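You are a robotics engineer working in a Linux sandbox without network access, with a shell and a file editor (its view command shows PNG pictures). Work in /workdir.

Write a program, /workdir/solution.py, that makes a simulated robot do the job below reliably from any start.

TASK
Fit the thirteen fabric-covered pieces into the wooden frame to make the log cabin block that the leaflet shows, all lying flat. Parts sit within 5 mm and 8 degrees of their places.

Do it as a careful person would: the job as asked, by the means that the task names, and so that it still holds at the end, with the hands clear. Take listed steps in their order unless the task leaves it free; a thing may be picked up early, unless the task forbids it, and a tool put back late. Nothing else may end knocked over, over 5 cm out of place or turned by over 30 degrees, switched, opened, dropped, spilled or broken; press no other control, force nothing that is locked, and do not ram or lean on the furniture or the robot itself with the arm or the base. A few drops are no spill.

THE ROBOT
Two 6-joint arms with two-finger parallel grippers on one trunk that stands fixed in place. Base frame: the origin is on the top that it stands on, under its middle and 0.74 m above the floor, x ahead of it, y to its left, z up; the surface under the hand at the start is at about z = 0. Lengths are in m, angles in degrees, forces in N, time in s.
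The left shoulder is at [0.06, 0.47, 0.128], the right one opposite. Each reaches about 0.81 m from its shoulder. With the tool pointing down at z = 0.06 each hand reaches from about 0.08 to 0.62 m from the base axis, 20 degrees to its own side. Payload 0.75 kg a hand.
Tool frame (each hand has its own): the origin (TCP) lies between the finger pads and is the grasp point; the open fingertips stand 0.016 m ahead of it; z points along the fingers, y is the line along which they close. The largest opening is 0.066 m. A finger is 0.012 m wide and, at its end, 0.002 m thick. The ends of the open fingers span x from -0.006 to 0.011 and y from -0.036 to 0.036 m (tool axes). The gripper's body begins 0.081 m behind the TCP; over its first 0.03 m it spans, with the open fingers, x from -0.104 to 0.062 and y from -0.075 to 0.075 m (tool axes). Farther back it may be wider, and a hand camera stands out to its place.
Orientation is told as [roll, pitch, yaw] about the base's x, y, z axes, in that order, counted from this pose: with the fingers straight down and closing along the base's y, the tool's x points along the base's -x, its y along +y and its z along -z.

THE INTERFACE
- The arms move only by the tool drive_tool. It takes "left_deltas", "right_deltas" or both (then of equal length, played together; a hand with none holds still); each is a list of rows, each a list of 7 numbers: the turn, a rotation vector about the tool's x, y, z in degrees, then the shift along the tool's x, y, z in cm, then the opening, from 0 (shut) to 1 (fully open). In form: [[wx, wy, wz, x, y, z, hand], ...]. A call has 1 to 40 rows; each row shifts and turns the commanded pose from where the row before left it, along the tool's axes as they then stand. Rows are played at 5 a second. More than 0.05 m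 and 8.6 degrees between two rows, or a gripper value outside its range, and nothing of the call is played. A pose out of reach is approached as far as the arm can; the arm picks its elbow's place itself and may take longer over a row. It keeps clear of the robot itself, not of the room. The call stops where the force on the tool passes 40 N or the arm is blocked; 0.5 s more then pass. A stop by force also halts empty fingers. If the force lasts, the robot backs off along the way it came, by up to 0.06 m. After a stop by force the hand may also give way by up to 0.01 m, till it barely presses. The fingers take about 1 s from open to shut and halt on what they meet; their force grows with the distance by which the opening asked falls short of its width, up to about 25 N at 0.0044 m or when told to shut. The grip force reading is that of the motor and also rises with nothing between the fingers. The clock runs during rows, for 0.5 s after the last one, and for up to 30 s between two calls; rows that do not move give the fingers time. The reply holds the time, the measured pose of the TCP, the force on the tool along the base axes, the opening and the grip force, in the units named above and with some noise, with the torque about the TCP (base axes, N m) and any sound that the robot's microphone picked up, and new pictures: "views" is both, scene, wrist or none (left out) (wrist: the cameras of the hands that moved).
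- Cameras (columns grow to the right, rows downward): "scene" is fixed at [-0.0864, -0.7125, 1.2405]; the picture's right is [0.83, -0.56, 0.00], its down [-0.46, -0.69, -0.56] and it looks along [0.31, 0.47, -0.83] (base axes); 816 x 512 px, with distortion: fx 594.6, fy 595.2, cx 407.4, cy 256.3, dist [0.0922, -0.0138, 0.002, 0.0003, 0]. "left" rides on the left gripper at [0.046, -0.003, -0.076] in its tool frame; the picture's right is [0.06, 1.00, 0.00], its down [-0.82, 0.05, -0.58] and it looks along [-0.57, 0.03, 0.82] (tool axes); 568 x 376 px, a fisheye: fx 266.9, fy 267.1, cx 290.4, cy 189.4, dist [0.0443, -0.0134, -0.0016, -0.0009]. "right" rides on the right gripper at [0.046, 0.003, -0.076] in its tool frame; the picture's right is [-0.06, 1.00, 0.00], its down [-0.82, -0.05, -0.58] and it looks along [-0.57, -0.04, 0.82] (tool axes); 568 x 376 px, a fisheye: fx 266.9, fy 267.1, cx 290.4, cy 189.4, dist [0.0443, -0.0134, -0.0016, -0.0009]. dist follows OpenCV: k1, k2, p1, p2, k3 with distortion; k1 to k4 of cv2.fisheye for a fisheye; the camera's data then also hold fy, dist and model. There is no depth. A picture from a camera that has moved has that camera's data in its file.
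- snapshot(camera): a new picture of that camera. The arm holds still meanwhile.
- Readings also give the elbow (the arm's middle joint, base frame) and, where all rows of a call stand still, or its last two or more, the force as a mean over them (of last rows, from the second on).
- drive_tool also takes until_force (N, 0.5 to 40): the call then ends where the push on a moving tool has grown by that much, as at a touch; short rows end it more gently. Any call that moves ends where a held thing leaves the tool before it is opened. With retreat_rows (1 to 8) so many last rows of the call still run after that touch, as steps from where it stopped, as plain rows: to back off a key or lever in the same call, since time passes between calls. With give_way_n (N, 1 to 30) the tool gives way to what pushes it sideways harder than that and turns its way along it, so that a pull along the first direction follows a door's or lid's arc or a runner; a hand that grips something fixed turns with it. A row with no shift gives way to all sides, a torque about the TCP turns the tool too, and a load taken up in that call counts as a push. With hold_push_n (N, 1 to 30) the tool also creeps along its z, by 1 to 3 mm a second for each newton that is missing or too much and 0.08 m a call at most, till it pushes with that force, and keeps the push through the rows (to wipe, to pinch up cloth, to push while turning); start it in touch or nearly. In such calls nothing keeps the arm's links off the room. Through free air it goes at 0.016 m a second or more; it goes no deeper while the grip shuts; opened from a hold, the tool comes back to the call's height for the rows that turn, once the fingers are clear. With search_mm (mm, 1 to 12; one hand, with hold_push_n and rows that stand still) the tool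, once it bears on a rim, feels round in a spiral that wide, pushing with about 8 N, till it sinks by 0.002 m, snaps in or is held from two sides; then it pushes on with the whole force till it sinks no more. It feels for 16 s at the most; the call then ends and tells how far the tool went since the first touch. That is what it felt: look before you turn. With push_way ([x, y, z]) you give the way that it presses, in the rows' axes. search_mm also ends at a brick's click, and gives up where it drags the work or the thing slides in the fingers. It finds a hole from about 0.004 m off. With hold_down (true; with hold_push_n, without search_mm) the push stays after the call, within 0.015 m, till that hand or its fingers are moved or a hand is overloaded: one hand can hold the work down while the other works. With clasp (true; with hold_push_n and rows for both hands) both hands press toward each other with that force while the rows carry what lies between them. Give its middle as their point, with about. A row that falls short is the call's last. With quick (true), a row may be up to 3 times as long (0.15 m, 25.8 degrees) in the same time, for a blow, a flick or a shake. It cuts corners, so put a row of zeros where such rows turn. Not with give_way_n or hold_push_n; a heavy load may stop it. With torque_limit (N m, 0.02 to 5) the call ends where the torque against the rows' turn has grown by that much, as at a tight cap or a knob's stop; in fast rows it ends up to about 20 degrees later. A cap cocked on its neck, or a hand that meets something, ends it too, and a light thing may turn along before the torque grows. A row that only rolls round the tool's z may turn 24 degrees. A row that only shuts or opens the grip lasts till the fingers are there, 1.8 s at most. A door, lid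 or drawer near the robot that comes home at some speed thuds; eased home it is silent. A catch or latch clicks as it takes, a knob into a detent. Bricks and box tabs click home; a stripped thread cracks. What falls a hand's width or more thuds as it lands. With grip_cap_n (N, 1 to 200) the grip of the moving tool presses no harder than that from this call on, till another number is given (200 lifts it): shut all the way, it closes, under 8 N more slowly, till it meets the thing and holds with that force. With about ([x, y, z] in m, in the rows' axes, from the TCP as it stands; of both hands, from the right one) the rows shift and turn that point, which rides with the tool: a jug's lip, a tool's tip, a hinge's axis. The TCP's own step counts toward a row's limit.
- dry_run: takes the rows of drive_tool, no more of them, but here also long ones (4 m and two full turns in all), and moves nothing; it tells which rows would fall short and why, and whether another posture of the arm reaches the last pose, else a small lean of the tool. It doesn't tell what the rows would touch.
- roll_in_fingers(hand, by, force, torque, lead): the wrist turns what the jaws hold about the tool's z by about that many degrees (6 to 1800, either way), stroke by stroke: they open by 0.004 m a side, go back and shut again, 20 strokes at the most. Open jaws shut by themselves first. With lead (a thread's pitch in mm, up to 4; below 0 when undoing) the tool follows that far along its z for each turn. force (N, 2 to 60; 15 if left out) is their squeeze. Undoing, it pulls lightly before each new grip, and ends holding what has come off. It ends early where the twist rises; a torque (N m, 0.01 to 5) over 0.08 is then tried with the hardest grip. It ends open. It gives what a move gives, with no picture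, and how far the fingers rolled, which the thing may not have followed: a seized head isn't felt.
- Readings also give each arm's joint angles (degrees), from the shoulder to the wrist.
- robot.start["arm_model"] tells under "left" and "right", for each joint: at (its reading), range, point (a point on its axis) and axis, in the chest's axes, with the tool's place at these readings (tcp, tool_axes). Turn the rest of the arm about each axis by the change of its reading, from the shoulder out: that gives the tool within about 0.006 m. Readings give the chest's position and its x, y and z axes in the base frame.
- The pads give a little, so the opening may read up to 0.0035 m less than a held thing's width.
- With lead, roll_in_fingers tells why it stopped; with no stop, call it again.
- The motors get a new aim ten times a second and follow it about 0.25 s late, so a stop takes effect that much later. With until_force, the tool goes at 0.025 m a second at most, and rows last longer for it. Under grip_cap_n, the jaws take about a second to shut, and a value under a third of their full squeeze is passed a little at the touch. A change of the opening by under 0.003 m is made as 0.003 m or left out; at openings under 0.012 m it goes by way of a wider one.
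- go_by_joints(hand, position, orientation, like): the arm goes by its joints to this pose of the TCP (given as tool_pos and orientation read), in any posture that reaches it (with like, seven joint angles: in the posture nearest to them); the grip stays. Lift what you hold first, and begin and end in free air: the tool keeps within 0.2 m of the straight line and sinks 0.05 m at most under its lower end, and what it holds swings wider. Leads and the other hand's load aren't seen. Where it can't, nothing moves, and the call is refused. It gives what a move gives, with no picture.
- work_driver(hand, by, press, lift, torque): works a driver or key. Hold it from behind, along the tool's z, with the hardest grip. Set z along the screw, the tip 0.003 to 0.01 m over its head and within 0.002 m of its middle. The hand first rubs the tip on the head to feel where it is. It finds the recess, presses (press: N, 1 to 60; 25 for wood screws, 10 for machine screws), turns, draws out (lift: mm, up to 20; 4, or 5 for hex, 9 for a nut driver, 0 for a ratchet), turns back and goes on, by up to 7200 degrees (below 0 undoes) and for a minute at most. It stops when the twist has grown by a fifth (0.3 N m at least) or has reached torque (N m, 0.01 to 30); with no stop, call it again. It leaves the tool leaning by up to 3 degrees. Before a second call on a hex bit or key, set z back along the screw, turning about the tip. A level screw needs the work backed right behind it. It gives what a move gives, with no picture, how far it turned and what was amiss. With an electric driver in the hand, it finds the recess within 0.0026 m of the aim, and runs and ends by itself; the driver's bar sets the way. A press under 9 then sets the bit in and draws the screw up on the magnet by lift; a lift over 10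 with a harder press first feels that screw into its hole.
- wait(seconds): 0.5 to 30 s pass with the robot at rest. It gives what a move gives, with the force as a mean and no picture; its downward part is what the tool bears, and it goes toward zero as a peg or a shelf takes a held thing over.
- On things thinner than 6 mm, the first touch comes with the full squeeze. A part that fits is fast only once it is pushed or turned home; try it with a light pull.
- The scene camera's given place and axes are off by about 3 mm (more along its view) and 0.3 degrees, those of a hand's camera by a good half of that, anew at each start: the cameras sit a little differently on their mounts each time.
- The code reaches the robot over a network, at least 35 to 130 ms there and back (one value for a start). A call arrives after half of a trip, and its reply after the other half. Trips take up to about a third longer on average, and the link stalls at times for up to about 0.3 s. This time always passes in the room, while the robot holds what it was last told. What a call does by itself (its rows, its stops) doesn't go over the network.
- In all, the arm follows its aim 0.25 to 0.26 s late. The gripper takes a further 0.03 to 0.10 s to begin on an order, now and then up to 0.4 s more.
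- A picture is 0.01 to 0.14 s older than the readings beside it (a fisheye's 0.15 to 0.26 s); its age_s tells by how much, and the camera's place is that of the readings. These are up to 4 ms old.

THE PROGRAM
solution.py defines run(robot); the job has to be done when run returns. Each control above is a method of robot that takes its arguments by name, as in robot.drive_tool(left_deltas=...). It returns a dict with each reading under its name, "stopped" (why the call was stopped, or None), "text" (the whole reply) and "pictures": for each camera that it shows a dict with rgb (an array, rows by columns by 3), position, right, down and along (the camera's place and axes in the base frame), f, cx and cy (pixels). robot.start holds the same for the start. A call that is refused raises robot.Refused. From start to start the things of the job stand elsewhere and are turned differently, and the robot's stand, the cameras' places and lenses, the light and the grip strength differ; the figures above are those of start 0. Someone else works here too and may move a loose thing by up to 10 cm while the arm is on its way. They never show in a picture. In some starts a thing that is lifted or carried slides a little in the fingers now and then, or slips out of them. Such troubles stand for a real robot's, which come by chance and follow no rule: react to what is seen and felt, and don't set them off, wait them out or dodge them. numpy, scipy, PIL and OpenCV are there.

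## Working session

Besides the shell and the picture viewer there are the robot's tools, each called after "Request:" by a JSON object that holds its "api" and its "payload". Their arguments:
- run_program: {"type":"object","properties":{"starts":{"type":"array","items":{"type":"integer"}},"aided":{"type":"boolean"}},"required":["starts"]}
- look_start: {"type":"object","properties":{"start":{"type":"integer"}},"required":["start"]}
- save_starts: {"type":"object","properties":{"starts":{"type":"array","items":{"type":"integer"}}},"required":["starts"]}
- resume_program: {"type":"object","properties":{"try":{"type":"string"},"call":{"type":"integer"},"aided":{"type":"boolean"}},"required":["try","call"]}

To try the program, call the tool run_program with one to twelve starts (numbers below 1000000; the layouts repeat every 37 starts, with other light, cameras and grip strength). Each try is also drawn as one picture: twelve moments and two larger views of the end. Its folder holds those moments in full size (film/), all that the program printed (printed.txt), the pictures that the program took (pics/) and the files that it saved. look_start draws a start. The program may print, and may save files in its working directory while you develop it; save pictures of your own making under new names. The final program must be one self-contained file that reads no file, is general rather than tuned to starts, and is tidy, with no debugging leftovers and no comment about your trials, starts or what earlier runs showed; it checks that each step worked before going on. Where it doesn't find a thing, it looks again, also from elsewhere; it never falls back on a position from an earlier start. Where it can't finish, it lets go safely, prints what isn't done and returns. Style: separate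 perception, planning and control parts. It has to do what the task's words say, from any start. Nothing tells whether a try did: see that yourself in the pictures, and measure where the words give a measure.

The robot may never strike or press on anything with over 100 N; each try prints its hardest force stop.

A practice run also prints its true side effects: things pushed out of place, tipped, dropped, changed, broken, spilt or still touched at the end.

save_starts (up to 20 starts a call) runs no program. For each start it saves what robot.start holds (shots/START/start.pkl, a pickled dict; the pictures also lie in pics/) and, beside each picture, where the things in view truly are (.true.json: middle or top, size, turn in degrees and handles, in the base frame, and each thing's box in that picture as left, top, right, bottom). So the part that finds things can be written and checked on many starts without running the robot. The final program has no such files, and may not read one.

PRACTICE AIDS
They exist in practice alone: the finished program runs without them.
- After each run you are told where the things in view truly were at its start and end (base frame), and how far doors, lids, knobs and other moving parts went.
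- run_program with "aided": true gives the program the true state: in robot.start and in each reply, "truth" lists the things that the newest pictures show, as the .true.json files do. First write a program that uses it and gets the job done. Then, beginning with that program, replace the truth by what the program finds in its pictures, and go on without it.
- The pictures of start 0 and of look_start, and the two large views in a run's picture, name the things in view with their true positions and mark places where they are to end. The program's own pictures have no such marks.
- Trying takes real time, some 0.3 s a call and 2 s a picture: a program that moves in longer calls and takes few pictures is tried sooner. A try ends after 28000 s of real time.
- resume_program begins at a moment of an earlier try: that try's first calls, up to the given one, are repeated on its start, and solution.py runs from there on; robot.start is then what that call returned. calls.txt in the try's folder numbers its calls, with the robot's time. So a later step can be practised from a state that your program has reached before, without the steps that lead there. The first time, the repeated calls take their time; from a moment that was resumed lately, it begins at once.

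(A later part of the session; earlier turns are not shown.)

```bash
cd /workdir; cp dev/sol.py v/sol_011.py; cat runs/011_start0/said.txt runs/011_start7/said.txt; grep -v candidate runs/011_start7/notes.txt | cut -c1-150
```

```text
Trying again with the white 1-cell piece: no arm reaches it.
Trying again with the white 1-cell piece: no arm reaches it.
Trying again with the white 1-cell piece: no arm reaches it.
Trying again with the white 1-cell piece: no arm reaches it.
Trying again with the white 1-cell piece: no arm reaches it.
Trying again with the white 1-cell piece: no arm reaches it.
Trying again with the white 1-cell piece: no arm reaches it.
Trying again with the white 1-cell piece: no arm reaches it.
Not fitted: white 1-cell piece, red 1-cell piece
Trying again with the white 1-cell piece: it does not sit in the fingers as it should.
38 t46 find frame q0.94 [320.  70.] 0.1
38 t46 find frame q0.93 [346.  45.] -0.1
38 t46 find frame q0.93 [320.  70.] 0.0
38 t46 find leaflet q0.84 [528.  71.] 3.8
38 t46 survey missing []
45 t82 plan blue 7-cell piece left cost 0.0 lean 0 along 0 roll 0
48 t84 piece q0.92 n230 g11 [ 0.1  0.6  1.0| 1.70  0.32 -0.01] c0.97
52 t90 shut gap=0.0235 [-0.5 -0.6 -0.5|-0.09  0.33 -0.16]
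54 t92 held q0.99 n254 g1 [-0.7  0.3  0.3|-0.03  0.06  0.29] hand [ 1.3  0.3 17.7| 0.03  0.39 -0.29]
57 t97 frame q0.93 n66 g1 [-0.4 -0.4  0.0|-0.03 -0.01  0.29]
57 t97 held q1.00 n254 g1 [-0.1 -0.1 -0.7|-0.01 -0.09 -0.08] hand [ 1.4  0.2 18.4| 0.04  0.30 -0.21]
59 t99 frame q0.97 n67 g1 [-0.1 -0.1 -0.1|-0.01 -0.03  0.10]
59 t99 held q0.97 n247 g1 [ 0.0 -0.0 -0.2|-0.06 -0.20 -0.01] hand [ 1.4  0.2 18.6| 0.10  0.09 -0.20]
62 t103 step above [-0.2 -1.7 -2.5|-0.40  0.12 -0.38] F[12.  9. -1.]
64 t108 step dipped [ 0.1 -0.8  0.8|-0.10 -0.19 -0.20] F[-12. -11.  -2.]
65 t110 step pushed [-1.8  0.4  0.7| 0.00  0.30  0.06] F[-16. -11.  -2.]
66 t112 step level [-1.2  1.3 -0.9| 0.25  0.49  0.08] F[13. 11. -2.]
67 t113 step home [ 0.5 -2.3  0.5| 0.16  0.11 -0.23] F[-13. -11.  -0.]
69 t114 frame q0.98 n39 g1 [-0.1 -0.6  0.1| 0.00  0.02 -0.75]
69 t114 held q1.00 n248 g1 [-0.2  0.0  0.4|-0.06  0.24 -0.06] hand [ 1.6  0.2 18.2| 0.16  0.33 -0.14]
69 t114 inside misfit=[0.8 0.3 1.7] rims=[np.float64(0.02), np.float64(0.02), np.float64(0.02), np.float64(0.01)]
76 t120 frame q0.95 n288 g11 [ 0.3  0.3 -0.1|-0.01 -0.14  0.35]
76 t120 piece q0.97 n534 g11 [ 0.1 -0.2 -0.3|-2.34  0.10  0.41] c0.96
76 t120 result piece=blue 7-cell piece misfit=[0.9 0.  0.3]
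79 t131 plan blue 6-cell piece left cost 0.0 lean 0 along 0 roll 0
82 t134 piece q0.95 n140 g11 [ 0.6 -1.1 -0.5|-7.39  0.36 -0.11] c0.95
85 t137 shut gap=0.0235 [-0.4 -0.7 -0.4|-0.05  0.14 -0.01]
87 t139 held q0.95 n219 g1 [-0.2  0.2  0.6|-0.43 -0.10  0.14] hand [-0.6  0.2 17.6| 0.43 -0.16 -0.14]
90 t145 frame q0.87 n66 g1 [ 1.1  0.0 -0.2| 0.07 -0.05  0.07]
90 t145 held q0.96 n213 g1 [-0.1  0.1  0.3|-0.25  0.08  0.03] hand [-0.4  0.3 17.3| 0.67 -0.08 -0.17]
92 t146 frame q1.00 n59 g1 [ 0.1 -0.2 -0.1| 0.02  0.00 -0.24]
92 t146 held q0.97 n211 g1 [-0.3  0.1  0.5|-0.18  0.17 -0.03] hand [-0.2  0.3 16.8| 0.86  0.09 -0.14]
94 t149 step above [ 0.4 -0.1  0.4| 0.04  0.12 -0.01] F[ 8. -8. -2.]
95 t152 step dipped [ 0.4  0.2  0.2| 0.13 -0.25  0.04] F[ 2. -1.  5.]
96 t153 step pushed [-2.6 -1.2 -0.7|-0.05  0.14 -0.05] F[-8.  8.  0.]
97 t156 step level [-3.0 -1.7  0.6| 0.04  0.35 -0.08] F[-0. -2.  5.]
98 t157 step home [-1.9 -2.2 -0.3|-0.06  0.27 -0.22] F[  7. -10.  -2.]
100 t158 frame q0.91 n50 g1 [-1.5  0.4 -0.0| 0.05 -0.01 -0.04]
100 t158 held q0.96 n206 g1 [ 0.0 -0.1 -0.1|-0.25 -0.14 -0.09] hand [-0.2  0.2 16.8| 1.11 -0.06 -0.05]
100 t158 inside misfit=[1.3 0.2 0.5] rims=[np.float64(0.03), np.float64(0.02), np.float64(0.02), np.float64(0.01)]
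107 t164 frame q0.86 n285 g11 [ 1.2 -0.4 -0.3| 0.18  0.02  0.33]
107 t164 piece q0.98 n416 g11 [ 1.1 -0.3 -0.5|-3.02  0.43 -0.36] c0.96
107 t164 result piece=blue 6-cell piece misfit=[ 1.6 -0.4  0.7]
111 t176 plan pink 6-cell piece right cost 0.0 lean 0 along 0 roll 0
114 t178 piece q0.94 n140 g11 [ 1.0 -1.2 -1.1|-7.92  0.69 -0.55] c0.81
119 t185 shut gap=0.0235 [ 0.7 -0.4  1.3| 0.23 -0.20 -0.08]
121 t186 held q0.69 n150 g1 [-0.2  0.6  0.4|-0.82 -0.01 -0.34] hand [-0.1  0.6 19.3| 0.82  0.22  0.34]
124 t191 frame q0.81 n92 g1 [-0.5  0.8 -0.4| 0.06  0.01 -0.36]
124 t191 held q0.90 n182 g1 [ 0.2 -0.2  0.2|-0.92 -0.20  0.02] hand [-0.3  0.4 19.2| 1.74  0.02  0.31]
126 t192 frame q0.67 n39 g1 [ 0.1  0.0 -0.6| 0.05  0.06 -0.16]
126 t192 held q0.88 n169 g1 [ 0.0 -0.2 -0.0|-0.83  0.02 -0.04] hand [-0.3  0.2 19.2| 2.57  0.05  0.35]
129 t197 step above [-1.3 -0.8 -1.8| 0.13  0.33 -0.04] F[ 7. -4. -2.]
130 t199 step dipped [ 0.1 -1.2  1.2|-0.08 -0.06 -0.05] F[ 3. -2.  5.]
131 t201 step pushed [-0.4 -1.0  1.0|-0.08 -0.31 -0.31] F[-19.   7.  -2.]
134 t204 step level [-1.6 -1.7  2.3|-0.26  0.21 -0.07] F[ 5. -5. 12.]
136 t207 step home [-0.6 -3.3 -0.6|-0.15 -0.24 -0.25] F[-4. -0.  3.]
138 t208 frame q0.79 n18 g1 [-0.2 -3.4 -0.0| 0.02  0.02  0.04]
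138 t208 held q0.89 n181 g1 [-0.1  0.0  1.0|-0.67 -0.77  0.55] hand [-0.2  0.3 18.2| 3.24 -0.71 -0.22]
138 t208 inside misfit=[ 4.3  0.9 -1.6] rims=[np.float64(0.03), np.float64(0.02), np.float64(0.02), np.float64(0.01)]
145 t214 frame q0.69 n226 g11 [ 0.2  3.7 -0.7| 0.07  0.18  0.08]
145 t214 piece q0.98 n422 g11 [ 3.9 -0.8 -0.3|-5.84  0.63 -0.07] c0.82
145 t214 result piece=pink 6-cell piece misfit=[0.7 0.1 1.8]
149 t226 plan pink 5-cell piece left cost 0.0 lean 0 along 0 roll 0
152 t228 piece q0.89 n170 g11 [ 0.8 -0.4  0.3|-0.62  0.81 -0.04] c0.84
156 t233 shut gap=0.0235 [-0.2 -0.6 -0.0|-0.21 -0.02 -0.52]
158 t235 held q0.98 n185 g1 [ 0.4  0.2  0.5| 0.28  0.26  0.45] hand [-0.5  0.2 17.9|-0.28  0.31 -0.45]
162 t245 frame q0.79 n85 g1 [ 0.1 -0.1 -0.1|-0.08  0.05  0.03]
162 t245 held q0.84 n129 g1 [-0.1  0.1  0.3| 0.16 -0.02 -0.07] hand [-0.3  0.3 17.7|-0.44  0.29 -0.38]
164 t247 frame q0.73 n94 g1 [ 2.3  0.1 -0.0|-0.34  0.25 -0.27]
164 t247 held q0.88 n121 g1 [ 0.0  0.0  0.0| 0.15  0.03 -0.08] hand [-0.3  0.3 17.6|-0.58  0.32 -0.30]
167 t251 step above [-0.2  0.1 -1.7|-0.03  0.15 -0.16] F[-9. 17. -1.]
169 t255 step dipped [ 0.3 -0.6 -1.9|-0.31 -0.06  0.13] F[-2.  3.  2.]
171 t257 step pushed [-1.3 -0.7 -0.7|-0.09  0.04  0.20] F[-8. 15. -1.]
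172 t258 step level [-0.4 -0.9 -0.1|-0.14  0.16 -0.14] F[ 10. -14.  -1.]
173 t261 step home [-0.0 -1.5  0.8|-0.22 -0.24  0.26] F[ 11. -19.   0.]
175 t262 frame q0.62 n29 g1 [ 0.4  0.7 -0.2|-0.11  0.07 -1.16]
175 t262 held q0.83 n142 g1 [ 0.0  0.0 -0.0| 0.16 -0.09 -0.02] hand [-0.4  0.3 17.7|-0.74  0.23 -0.28]
175 t262 inside misfit=[3.  2.  1.2] rims=[np.float64(0.03), np.float64(0.03), np.float64(0.02), np.float64(0.01)]
182 t268 frame q0.88 n340 g11 [-2.6 -0.8 -0.2|-0.04  0.12  1.41]
182 t268 piece q0.93 n380 g11 [ 0.6  1.2  0.0| 0.94  0.85  1.43] c0.81
182 t268 result piece=pink 5-cell piece misfit=[ 0.2 -0.7  1.2]
187 t285 plan purple 5-cell piece right cost 1.2 lean -16 along 0 roll 0
190 t287 piece q0.92 n176 g11 [-0.2 -0.8  1.1|-2.40  0.58 -0.22] c0.88
194 t292 shut gap=0.0235 [ 0.8  0.1 -0.2| 0.06 -0.20  0.05]
196 t294 held q0.94 n172 g1 [ 1.2  0.5  0.4|-0.46 -0.50 -0.27] hand [ 0.1  0.5 18.1| 0.49 15.66  0.20]
199 t301 frame q0.87 n102 g1 [-0.7  2.0 -0.3| 0.03 -0.01  0.00]
199 t301 held q0.93 n176 g1 [ 0.1 -0.1 -0.4|-0.42  0.18 -0.01] hand [ 0.0  0.4 18.4| 0.91 15.84  0.16]
201 t303 frame q0.95 n84 g1 [-0.1 -0.1 -0.4| 0.03 -0.04 -0.08]
201 t303 held q0.93 n173 g1 [-0.1 -0.1  0.1|-0.46  0.12  0.01] hand [ 0.1  0.3 18.3| 1.37 15.96  0.09]
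202 t305 step above [ 0.3 -0.5  0.7| 0.09 -0.39  0.21] F[ 17. -14.  -3.]
204 t308 step dipped [-0.6  0.3  0.1|-0.05  0.13 -0.20] F[-4.  1.  4.]
206 t311 step pushed [-0.7 -1.2 -3.4|-0.26 -0.31  0.03] F[-19.  12.  -2.]
207 t312 step level [-1.4  0.8  0.9| 0.32  0.34  0.24] F[ 17. -13.  -2.]
208 t314 step home [-0.9 -1.9  0.5|-0.20 -0.06  0.36] F[ 19. -16.  -1.]
210 t315 frame q0.67 n40 g1 [ 0.2  2.6 -0.5| 0.03 -0.05 -0.19]
210 t315 held q0.95 n175 g1 [-0.1 -0.0  0.2|-0.31  0.06 -0.08] hand [ 0.2  0.3 18.1| 1.69 16.02  0.12]
210 t315 inside misfit=[2.9 8.7 7.7] rims=[np.float64(0.03), np.float64(0.03), np.float64(0.03), np.float64(0.01)]
217 t321 frame q0.89 n299 g11 [ 0.6 -4.8 -0.2| 0.13 -0.14  0.34]
217 t321 piece q0.86 n294 g11 [-3.7  0.8  0.8|-2.05  1.20  0.50] c0.88
217 t321 result piece=purple 5-cell piece misfit=[ 1.9  2.5 -0.1]
219 t328 plan purple 4-cell piece right cost 3.0 lean 0 along 0 roll 0
222 t330 piece q0.90 n150 g11 [-0.2  0.6 -0.1| 0.36  0.23 -0.25] c0.83
225 t334 shut gap=0.0235 [-0.1 -0.4 -1.1|-0.28  0.20  0.05]
227 t336 held q0.99 n171 g1 [ 0.1  0.3 -0.2|-0.02 -0.01 -0.27] hand [-0.6  0.3 17.5| 0.02 -0.30  0.27]
231 t346 put down [-0.0 -0.3 -0.0| 0.05  0.01  0.14]
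233 t349 result piece=purple 4-cell piece misfit=[183.6 -10.1 -10. ]
237 t365 plan purple 4-cell piece left cost 0.0 lean 0 along 0 roll 0
240 t367 piece q0.87 n141 g11 [-0.0  0.2  0.0|-0.74  0.15  0.27] c0.84
245 t374 shut gap=0.0235 [ 0.3 -0.8 -0.4|-0.12 -0.05 -0.09]
247 t376 held q0.95 n166 g1 [-0.2  0.2  0.8| 0.00  0.78 -0.10] hand [ 1.0  0.2 17.3|-0.00  0.91  0.10]
250 t380 frame q0.87 n124 g1 [ 0.7  0.3 -0.3| 0.03  0.01  0.02]
250 t380 held q0.95 n158 g1 [ 0.0  0.0 -0.1|-0.04  0.03  0.11] hand [ 1.0  0.2 17.4| 0.04  0.93 -0.01]
252 t382 frame q0.87 n120 g1 [ 0.1 -0.0 -0.5| 0.11  0.00 -0.15]
252 t382 held q0.94 n118 g1 [-0.1 -0.0  0.2| 0.00  0.42 -0.11] hand [ 1.2  0.2 17.2| 0.04  1.36  0.11]
253 t384 step above [-0.3 -0.7 -1.1|-0.28  0.20  0.26] F[ 2. -2.  3.]
255 t387 step dipped [ 0.2 -0.2  1.0| 0.12  0.03  0.00] F[ 1. -1.  3.]
256 t389 step pushed [-2.4 -0.4 -0.4| 0.22  0.33  0.10] F[-7.  7.  0.]
257 t390 step level [-2.1 -0.8  0.9|-0.09  0.39  0.02] F[ 7. -8. -1.]
259 t393 step home [-0.7 -1.9  0.8|-0.48 -0.10 -0.13] F[ 1. -3.  3.]
261 t393 frame q0.94 n65 g1 [-0.0  0.0 -0.1| 0.02  0.00  0.19]
261 t393 held q0.95 n140 g1 [ 0.2 -0.1 -0.4|-0.07 -0.19 -0.13] hand [ 1.0  0.1 17.6| 0.10  1.16  0.23]
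261 t393 inside misfit=[ 1.3 10.   9.6] rims=[np.float64(0.03), np.float64(0.03), np.float64(0.03), np.float64(0.01)]
268 t399 frame q0.91 n439 g11 [-0.2  0.0 -0.2| 0.18 -0.08  0.02]
268 t399 piece q0.97 n243 g11 [ 0.9  1.1  0.0| 2.14  0.63 -0.30] c0.83
268 t399 result piece=purple 4-cell piece misfit=[ 1.3 -0.1  1. ]
272 t413 plan yellow 4-cell piece right cost 0.3 lean -8 along 0 roll 0
275 t415 piece q0.99 n166 g11 [-0.1  0.7 -0.7| 4.17  0.62 -0.19] c0.93
279 t420 shut gap=0.0235 [-0.2  1.0  1.1| 0.05 -0.19  0.28]
281 t422 held q0.93 n160 g1 [ 0.0  0.2  0.3| 0.01  0.07 -0.22] hand [ 1.3  0.2 19.1| 0.01  8.02  0.22]
284 t426 frame q0.88 n176 g1 [ 0.2  0.0 -0.3| 0.18  0.07 -0.02]
284 t426 held q0.94 n164 g1 [ 0.0  0.1 -0.1|-0.03 -0.17  0.05] hand [ 1.3  0.3 19.2| 0.03  7.85  0.17]
286 t428 frame q0.85 n167 g1 [ 0.0 -0.1 -0.3| 0.21  0.06  0.06]
286 t428 held q0.91 n157 g1 [ 0.1 -0.0 -0.1| 0.04 -0.04  0.05] hand [ 1.3  0.3 19.3|-0.01  7.81  0.12]
289 t432 step above [ 0.5  0.0 -1.8| 0.05 -0.11  0.29] F[10. -4. -2.]
291 t435 step dipped [ 0.4 -0.6 -1.1|-0.03 -0.04 -0.13] F[-2.  2. -5.]
294 t439 step pushed [-0.8 -0.7 -4.5|-0.22  0.16  0.11] F[ 3. -1.  2.]
297 t442 step level [-2.1  0.4 -0.7| 0.15  0.53 -0.01] F[-1. -0. -5.]
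298 t443 step home [-0.6 -1.9 -0.0|-0.25 -0.12 -0.41] F[ 18. -10.  -1.]
300 t444 frame q0.80 n113 g1 [ 0.2  0.2  0.1| 0.26  0.10 -0.14]
300 t444 held q0.91 n149 g1 [-0.1  0.0  0.3| 0.06 -1.20  0.05] hand [ 1.3  0.3 19.0|-0.07  6.61  0.08]
300 t444 inside misfit=[1.1 9.6 7.3] rims=[np.float64(0.03), np.float64(0.03), np.float64(0.03), np.float64(0.01)]
307 t450 frame q0.86 n457 g11 [ 0.0  0.4 -0.3| 0.24 -0.02 -0.10]
307 t450 piece q0.98 n276 g11 [ 0.8  0.1  0.1| 1.21  0.46 -0.99] c0.96
307 t450 result piece=yellow 4-cell piece misfit=[ 0.9 -0.   0.8]
309 t455 plan yellow 3-cell piece right cost 0.0 lean 0 along 0 roll 0
312 t457 piece q0.86 n107 g11 [ 0.6 -0.0 -0.4| 0.71  0.87  0.04] c0.93
315 t461 shut gap=0.0235 [-1.4  0.4 -1.1|-0.27  0.08  0.35]
317 t463 held q0.83 n108 g1 [-0.6  0.4  0.8|-0.06  0.69 -0.28] hand [ 0.9  0.4 16.6| 0.06  0.43  0.28]
320 t469 frame q0.85 n206 g1 [ 0.0 -0.1 -0.4| 0.05  0.13  0.06]
320 t469 held q0.82 n107 g1 [-0.6 -0.1  0.6| 0.04  0.93  0.09] hand [ 1.5  0.3 16.0| 0.01  1.35  0.19]
322 t471 frame q0.86 n183 g1 [ 0.7  0.3 -0.3| 0.04  0.16 -0.45]
322 t471 held q0.89 n94 g1 [-0.2 -0.0  0.5|-0.11 -0.81 -0.19] hand [ 1.6  0.3 15.5| 0.13  0.55  0.39]
325 t475 step above [-0.6 -2.6  3.8|-0.40  0.17 -0.05] F[ 4.  5. -5.]
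327 t478 step dipped [ 0.1  1.2 -0.7| 0.40 -0.08  0.11] F[2. 3. 1.]
328 t480 step pushed [-0.5 -1.1 -0.1|-0.24  0.12  0.22] F[-11. -18.  -0.]
329 t481 step level [-1.3  0.0  0.3|-0.21 -0.01 -0.44] F[11. 16. -2.]
330 t483 step home [-1.5 -2.0  0.3|-0.16 -0.00 -0.08] F[-10. -18.   0.]
332 t484 frame q0.80 n105 g1 [-0.1  0.2 -0.2|-0.06  0.16  0.00]
332 t484 held q0.90 n107 g1 [ 0.3 -0.1 -0.5| 0.05 -0.91  0.13] hand [ 1.3  0.2 16.0| 0.07 -0.37  0.26]
332 t484 inside misfit=[ 0.8 11.9 10.6] rims=[np.float64(0.03), np.float64(0.03), np.float64(0.03), np.float64(0.01)]
339 t490 frame q0.91 n527 g11 [-0.3 -0.3 -0.1| 0.11  0.21  0.23]
339 t490 piece q0.96 n184 g11 [ 1.2  0.4  0.3| 4.02  0.50  1.25] c0.95
339 t490 result piece=yellow 3-cell piece misfit=[1.4 0.8 1.4]
344 t506 plan teal 3-cell piece left cost 0.0 lean 0 along 0 roll 0
347 t508 piece q0.70 n84 g11 [ 0.6 -0.2 -1.2|-2.18  0.95  0.08] c0.96
350 t511 shut gap=0.0253 [-0.7  0.1 -1.2| 0.25  0.10 -0.10]
352 t513 held q0.80 n101 g1 [ 0.4 -0.5 -0.3| 0.31 -0.98 -1.17] hand [-0.9 -0.5 17.6|-0.31 -1.24  1.17]
355 t517 frame q0.91 n233 g1 [-0.7 -0.2 -0.1|-0.03 -0.02  0.28]
355 t517 held q0.87 n124 g1 [-0.0  0.0 -0.1| 0.48  0.19 -0.04] hand [-0.9 -0.4 17.7|-0.80 -1.06  1.21]
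357 t519 frame q0.84 n222 g1 [-0.1  0.0 -0.1| 0.01 -0.02 -0.17]
357 t519 held q0.87 n108 g1 [ 0.0  0.0 -0.1| 0.48 -0.19  0.25] hand [-0.9 -0.4 17.8|-1.27 -1.25  0.95]
357 t519 step above [ 0.1  0.0 -0.8| 0.63 -0.11  0.21] F[3. 2. 3.]
358 t521 step dipped [-0.5  0.4  0.5|-0.27 -0.04  0.21] F[2. 1. 4.]
359 t523 step pushed [-1.5  0.5 -0.4| 0.22  0.27 -0.13] F[-14.  -8.  -2.]
362 t525 step level [-2.7  0.2 -1.2|-0.25  0.46  0.08] F[-2.  0. -5.]
366 t529 step home [ 0.3 -2.9  1.0|-0.13 -0.02 -0.24] F[ 2.  1. 10.]
368 t530 frame q0.87 n164 g1 [ 0.5  0.4  0.0|-0.11 -0.04  0.21]
368 t530 held q0.94 n105 g1 [-0.3  0.3  0.8| 0.05 -3.57  0.53] hand [-0.6 -0.2 17.0|-1.28 -4.83  0.46]
368 t530 inside misfit=[ 1.4 12.5  7.8] rims=[np.float64(0.03), np.float64(0.03), np.float64(0.03), np.float64(0.01)]
375 t536 frame q0.88 n606 g11 [ 0.5 -1.0 -0.1| 0.13 -0.07 -0.07]
375 t536 piece q0.96 n188 g11 [ 0.2 -0.6  0.2|-6.70  2.20 -0.85] c0.97
380 t546 pressed [ 0.6 -1.5  8.2|-0.64 -0.39 -0.19]
386 t551 frame q0.87 n696 g11 [-0.1  0.9  0.2|-0.20 -0.14 -0.00]
386 t551 piece q0.99 n198 g11 [ 0.3 -0.5 -0.2|-2.82  1.06 -0.58] c0.98
386 t551 result piece=teal 3-cell piece misfit=[ 1.6 -0.3  1.1]
390 t563 plan teal 2-cell piece right cost 3.0 lean 0 along 0 roll 0
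393 t565 piece q0.93 n96 g11 [ 0.8 -1.1 -1.6|-4.20  0.83 -0.38] c0.95
398 t572 shut gap=0.0235 [ 0.1 -0.4 -0.3| 0.06  0.13  0.16]
400 t574 held q0.97 n84 g1 [ 0.1  0.2  1.6|-0.09  0.82 -0.17] hand [-0.5  0.2 16.6| 0.09  0.88  0.17]
404 t585 put down [ 0.4  0.4 -0.1|-0.14  0.24  0.24]
406 t588 result piece=teal 2-cell piece misfit=[159.  -10.2 -10. ]
411 t605 plan teal 2-cell piece left cost 0.0 lean 0 along 0 roll 0
414 t606 piece q0.89 n102 g11 [-0.5 -0.6 -0.2|-4.55  0.91  0.03] c0.97
418 t612 shut gap=0.0235 [ 0.8  0.4 -1.7| 0.15  0.03  0.25]
420 t614 held q0.86 n63 g1 [ 0.1  0.1 -0.1| 0.00 -0.08 -0.42] hand [ 0.8  0.1 16.9|-0.00 -0.04  0.42]
423 t617 frame q0.88 n236 g1 [ 0.2 -0.8 -0.0| 0.15 -0.17 -0.24]
423 t617 held q0.81 n76 g1 [-0.3 -0.0  0.4| 0.18  0.57  0.14] hand [ 1.1  0.1 16.5|-0.19  0.54  0.28]
425 t619 frame q0.87 n232 g1 [-0.4  0.0 -0.1| 0.13 -0.21 -0.07]
425 t619 held q0.82 n66 g1 [-0.1 -0.0  0.5|-0.02 -0.20 -0.06] hand [ 1.2  0.1 16.0|-0.16  0.34  0.34]
427 t622 step above [ 0.4  0.4  0.2| 0.02  0.15  0.05] F[  8. -11.  -1.]
428 t624 step dipped [-0.0  0.0 -0.6| 0.01  0.06  0.21] F[ 2. -2.  3.]
429 t626 step pushed [-1.9 -0.6 -0.4| 0.03 -0.04  0.12] F[-8. 10. -0.]
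430 t627 step level [-0.9 -0.4 -0.7| 0.11  0.24 -0.24] F[  8. -11.  -2.]
431 t629 step home [-1.1 -1.1 -0.1| 0.01  0.05 -0.18] F[  6. -11.  -2.]
433 t630 frame q0.78 n174 g1 [ 0.2 -0.1  0.1| 0.10 -0.21 -0.12]
433 t630 held q0.93 n63 g1 [-0.1 -0.0 -0.0|-0.05  0.20 -0.00] hand [ 1.3  0.1 16.0|-0.11  0.54  0.35]
433 t630 inside misfit=[ 1.5 11.  11.2] rims=[np.float64(0.03), np.float64(0.03), np.float64(0.03), np.float64(0.01)]
440 t636 frame q0.91 n708 g11 [-0.0  0.2 -0.1| 0.07 -0.20  0.21]
440 t636 piece q0.99 n122 g11 [ 0.9  0.4 -0.7| 0.65  1.39 -1.07] c0.93
440 t636 result piece=teal 2-cell piece misfit=[ 1.5 -1.2  0.1]
442 t640 plan white 2-cell piece left cost 0.7 lean 0 along 0 roll 0
445 t642 piece q0.96 n111 g11 [-0.3 -0.0  1.0|-2.13 -0.01 -0.21] c0.92
448 t646 shut gap=0.0235 [-0.6  0.1 -0.6| 0.13  0.07 -0.19]
450 t648 held q0.88 n75 g1 [ 0.7  0.0 -0.7|-0.07  1.70  0.20] hand [-0.8  0.0 18.6| 0.07  1.79 -0.20]
453 t657 frame q0.78 n195 g1 [ 0.5 -0.2 -0.1|-0.00  0.21  0.04]
453 t657 held q0.65 n58 g1 [-0.0  0.2  0.1| 0.01 -0.40 -0.09] hand [-0.8  0.2 18.5| 0.05  1.38 -0.11]
455 t659 frame q0.84 n210 g1 [ 0.0 -0.2 -0.5| 0.11  0.15 -0.18]
455 t659 held q0.70 n63 g1 [ 0.0 -0.0 -0.2|-0.01  0.61 -0.02] hand [-0.8  0.1 18.7| 0.06  1.99 -0.08]
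456 t661 step above [-0.1  0.1 -0.5| 0.10 -0.34  0.24] F[-9. -4. -3.]
457 t663 step dipped [-0.5 -1.0  1.1|-0.01  0.34 -0.09] F[-2. -1.  4.]
458 t665 step pushed [-0.9  0.0 -0.0| 0.01  0.04 -0.10] F[-12.  -7.  -2.]
460 t667 step level [-1.2  0.0  0.4|-0.03  0.34 -0.12] F[1. 0. 4.]
461 t669 step home [-0.3 -1.7  1.0|-0.02  0.27  0.06] F[-1. -2.  4.]
463 t670 frame q0.90 n203 g1 [ 0.1  0.8 -0.0|-0.16  0.15 -0.23]
463 t670 held q0.58 n47 g1 [-0.4  0.0  0.5|-0.02 -0.53  0.33] hand [-0.4  0.2 18.2| 0.08  1.46 -0.42]
463 t670 inside misfit=[1.4 9.  9.7] rims=[np.float64(0.03), np.float64(0.03), np.float64(0.03), np.float64(0.01)]
470 t676 frame q0.82 n615 g11 [ 0.1 -0.2 -0.2|-0.06  0.24  0.42]
470 t676 piece q0.91 n153 g11 [-0.2 -0.2  0.8|-3.74 -0.44  0.06] c0.87
470 t676 result piece=white 2-cell piece misfit=[0.7 1.4 1.8]
474 t690 plan white 1-cell piece right cost 0.9 lean -8 along 0 roll 0
477 t692 piece q0.85 n59 g11 [ 0.9 -1.0 -2.0| 0.30  0.08  0.99] c0.99
481 t697 shut gap=0.0248 [ 0.3  0.4 -0.6| 0.12 -0.00  0.08]
483 t699 held q0.43 n20 g1 [ 0.6 -1.3  0.2| 0.10 -0.11 -0.60] hand [ 0.2 -1.3 17.8|-0.06  7.99  0.61]
483 t699 trouble piece=white 1-cell piece why=it does not sit in the fingers as it should
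491 t714 put down [-0.2 -1.6  0.3|-0.13  0.32 -0.17]
498 t734 plan white 1-cell piece left cost 0.0 lean 0 along 0 roll 0
501 t736 piece q0.94 n69 g11 [ 1.9  0.5 -0.3|-0.98 -1.23  0.24] c0.98
504 t740 shut gap=0.0235 [-0.4  0.5 -0.5| 0.08  0.32  0.04]
506 t742 held q0.87 n38 g1 [ 1.0  0.3 -2.0|-0.06  0.77  0.08] hand [-1.3  0.3 20.0| 0.06  0.86 -0.08]
509 t747 frame q0.88 n289 g1 [ 0.2  0.0 -0.4| 0.01  0.23 -0.16]
509 t747 held q0.87 n43 g1 [-0.1 -0.2  0.1|-0.19  0.04 -0.03] hand [-1.2  0.1 19.9| 0.25  0.90 -0.05]
511 t749 frame q0.87 n278 g1 [-0.0 -0.5 -0.3| 0.03  0.17  0.06]
511 t749 held q0.90 n38 g1 [-0.3  0.1  0.9|-0.08 -0.68  0.01] hand [-0.9  0.1 19.0| 0.33  0.22 -0.06]
514 t753 step above [ 0.5 -0.6 -0.4|-0.36  0.27 -0.04] F[-4.  4. -3.]
516 t756 step dipped [-0.4  0.5 -0.3| 0.23  0.07  0.06] F[-3.  3.  3.]
517 t758 step pushed [-1.0  0.1  0.6|-0.14  0.25  0.27] F[-7. 12. -1.]
521 t763 step level [-1.2  0.0 -0.2| 0.01  0.01 -0.15] F[ 0. -1. -6.]
523 t765 step home [-1.5 -1.5  0.3|-0.10  0.30 -0.16] F[-1. -1.  5.]
525 t766 frame q0.78 n180 g1 [ 0.2  0.2 -0.0|-0.02  0.28 -0.13]
525 t766 held q0.79 n32 g1 [ 1.0 -0.1  1.7|-0.44 -8.98  0.94] hand [-1.8  0.0 17.3| 0.76 -8.76 -1.03]
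525 t766 inside misfit=[ 1.3 11.2  7.4] rims=[np.float64(0.03), np.float64(0.03), np.float64(0.03), np.float64(0.01)]
532 t772 frame q0.85 n740 g11 [-0.2 -0.0 -0.1|-0.04  0.17  0.25]
532 t772 piece q0.94 n65 g11 [-1.9  0.4  1.5| 0.38  2.03  0.37] c1.00
532 t772 result piece=white 1-cell piece misfit=[1.7 1.2 2. ]
538 t780 plan red 1-cell piece left cost 0.3 lean -8 along 0 roll 0
541 t782 piece q0.87 n63 g11 [ 0.7  0.0 -1.3| 1.34 -2.10 -1.86] c1.00
544 t786 shut gap=0.0235 [ 0.9  0.0 -0.7| 0.13 -0.08 -0.10]
546 t788 held q0.91 n40 g1 [ 1.4  0.2 -1.4|-0.15  0.71  0.47] hand [-0.8  0.2 19.3| 0.12  8.62 -0.48]
549 t791 frame q0.93 n315 g1 [-0.0  0.6 -0.2|-0.08  0.08  0.67]
549 t791 held q0.93 n47 g1 [-0.1 -0.1  0.2|-0.00 -0.27 -0.03] hand [-0.7  0.1 19.1| 0.13  8.35 -0.45]
551 t793 frame q0.92 n278 g1 [-0.1 -0.0  0.0|-0.16  0.10 -0.01]
551 t793 held q0.91 n48 g1 [-0.4  0.1  0.4| 0.07 -0.03 -0.00] hand [-0.4  0.2 18.7| 0.06  8.32 -0.44]
552 t795 step above [-0.2 -0.3 -0.1|-0.21  0.12 -0.00] F[ 6.  4. -2.]
553 t797 step dipped [-0.5  0.8 -0.4|-0.01 -0.07 -0.08] F[-1. -2.  3.]
554 t799 step pushed [ 0.0 -0.4  0.9| 0.20 -0.37 -0.06] F[-15. -12.  -2.]
555 t802 step level [-2.1 -1.0 -0.4| 0.08  0.06 -0.34] F[11.  9. -2.]
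556 t803 step home [-0.8 -2.2  0.1| 0.08 -0.16 -0.08] F[1. 2. 3.]
558 t804 frame q0.84 n201 g1 [-0.0 -0.2 -0.1|-0.21  0.17 -0.42]
558 t804 held q0.87 n33 g1 [-0.8  0.1  0.6|-0.01  1.59 -0.10] hand [ 0.3  0.3 17.9| 0.08  9.91 -0.34]
558 t804 inside misfit=[ 0.3  9.3 10. ] rims=[np.float64(0.03), np.float64(0.03), np.float64(0.03), np.float64(0.03)]
565 t810 frame q0.88 n744 g11 [-0.2 -0.0 -0.1|-0.06  0.15 -0.20]
565 t810 piece q0.97 n61 g11 [ 0.2 -0.0  0.5|-0.14 -4.14  2.75] c1.00
565 t810 result piece=red 1-cell piece misfit=[ 1.3  1.5 -0.3]
```

```bash
cd /workdir && wc -l src/*.py && ls runs | tail -30
```

```text
  102 src/a_geom.py
  152 src/b_cam.py
  209 src/c_colour.py
  307 src/d_block.py
  120 src/e_model.py
  249 src/f_plan.py
  162 src/g_arm.py
  259 src/h_job.py
 1560 total
003_start6
004_start0
005_start1
006_start1
007_start2
007_start7
008_start0
008_start25
008_start30
008_start35
008_start40
008_start41
008_start46
008_start57
008_start6
008_start73
009_start0
009_start7
010_start0
011_start0
011_start7
```

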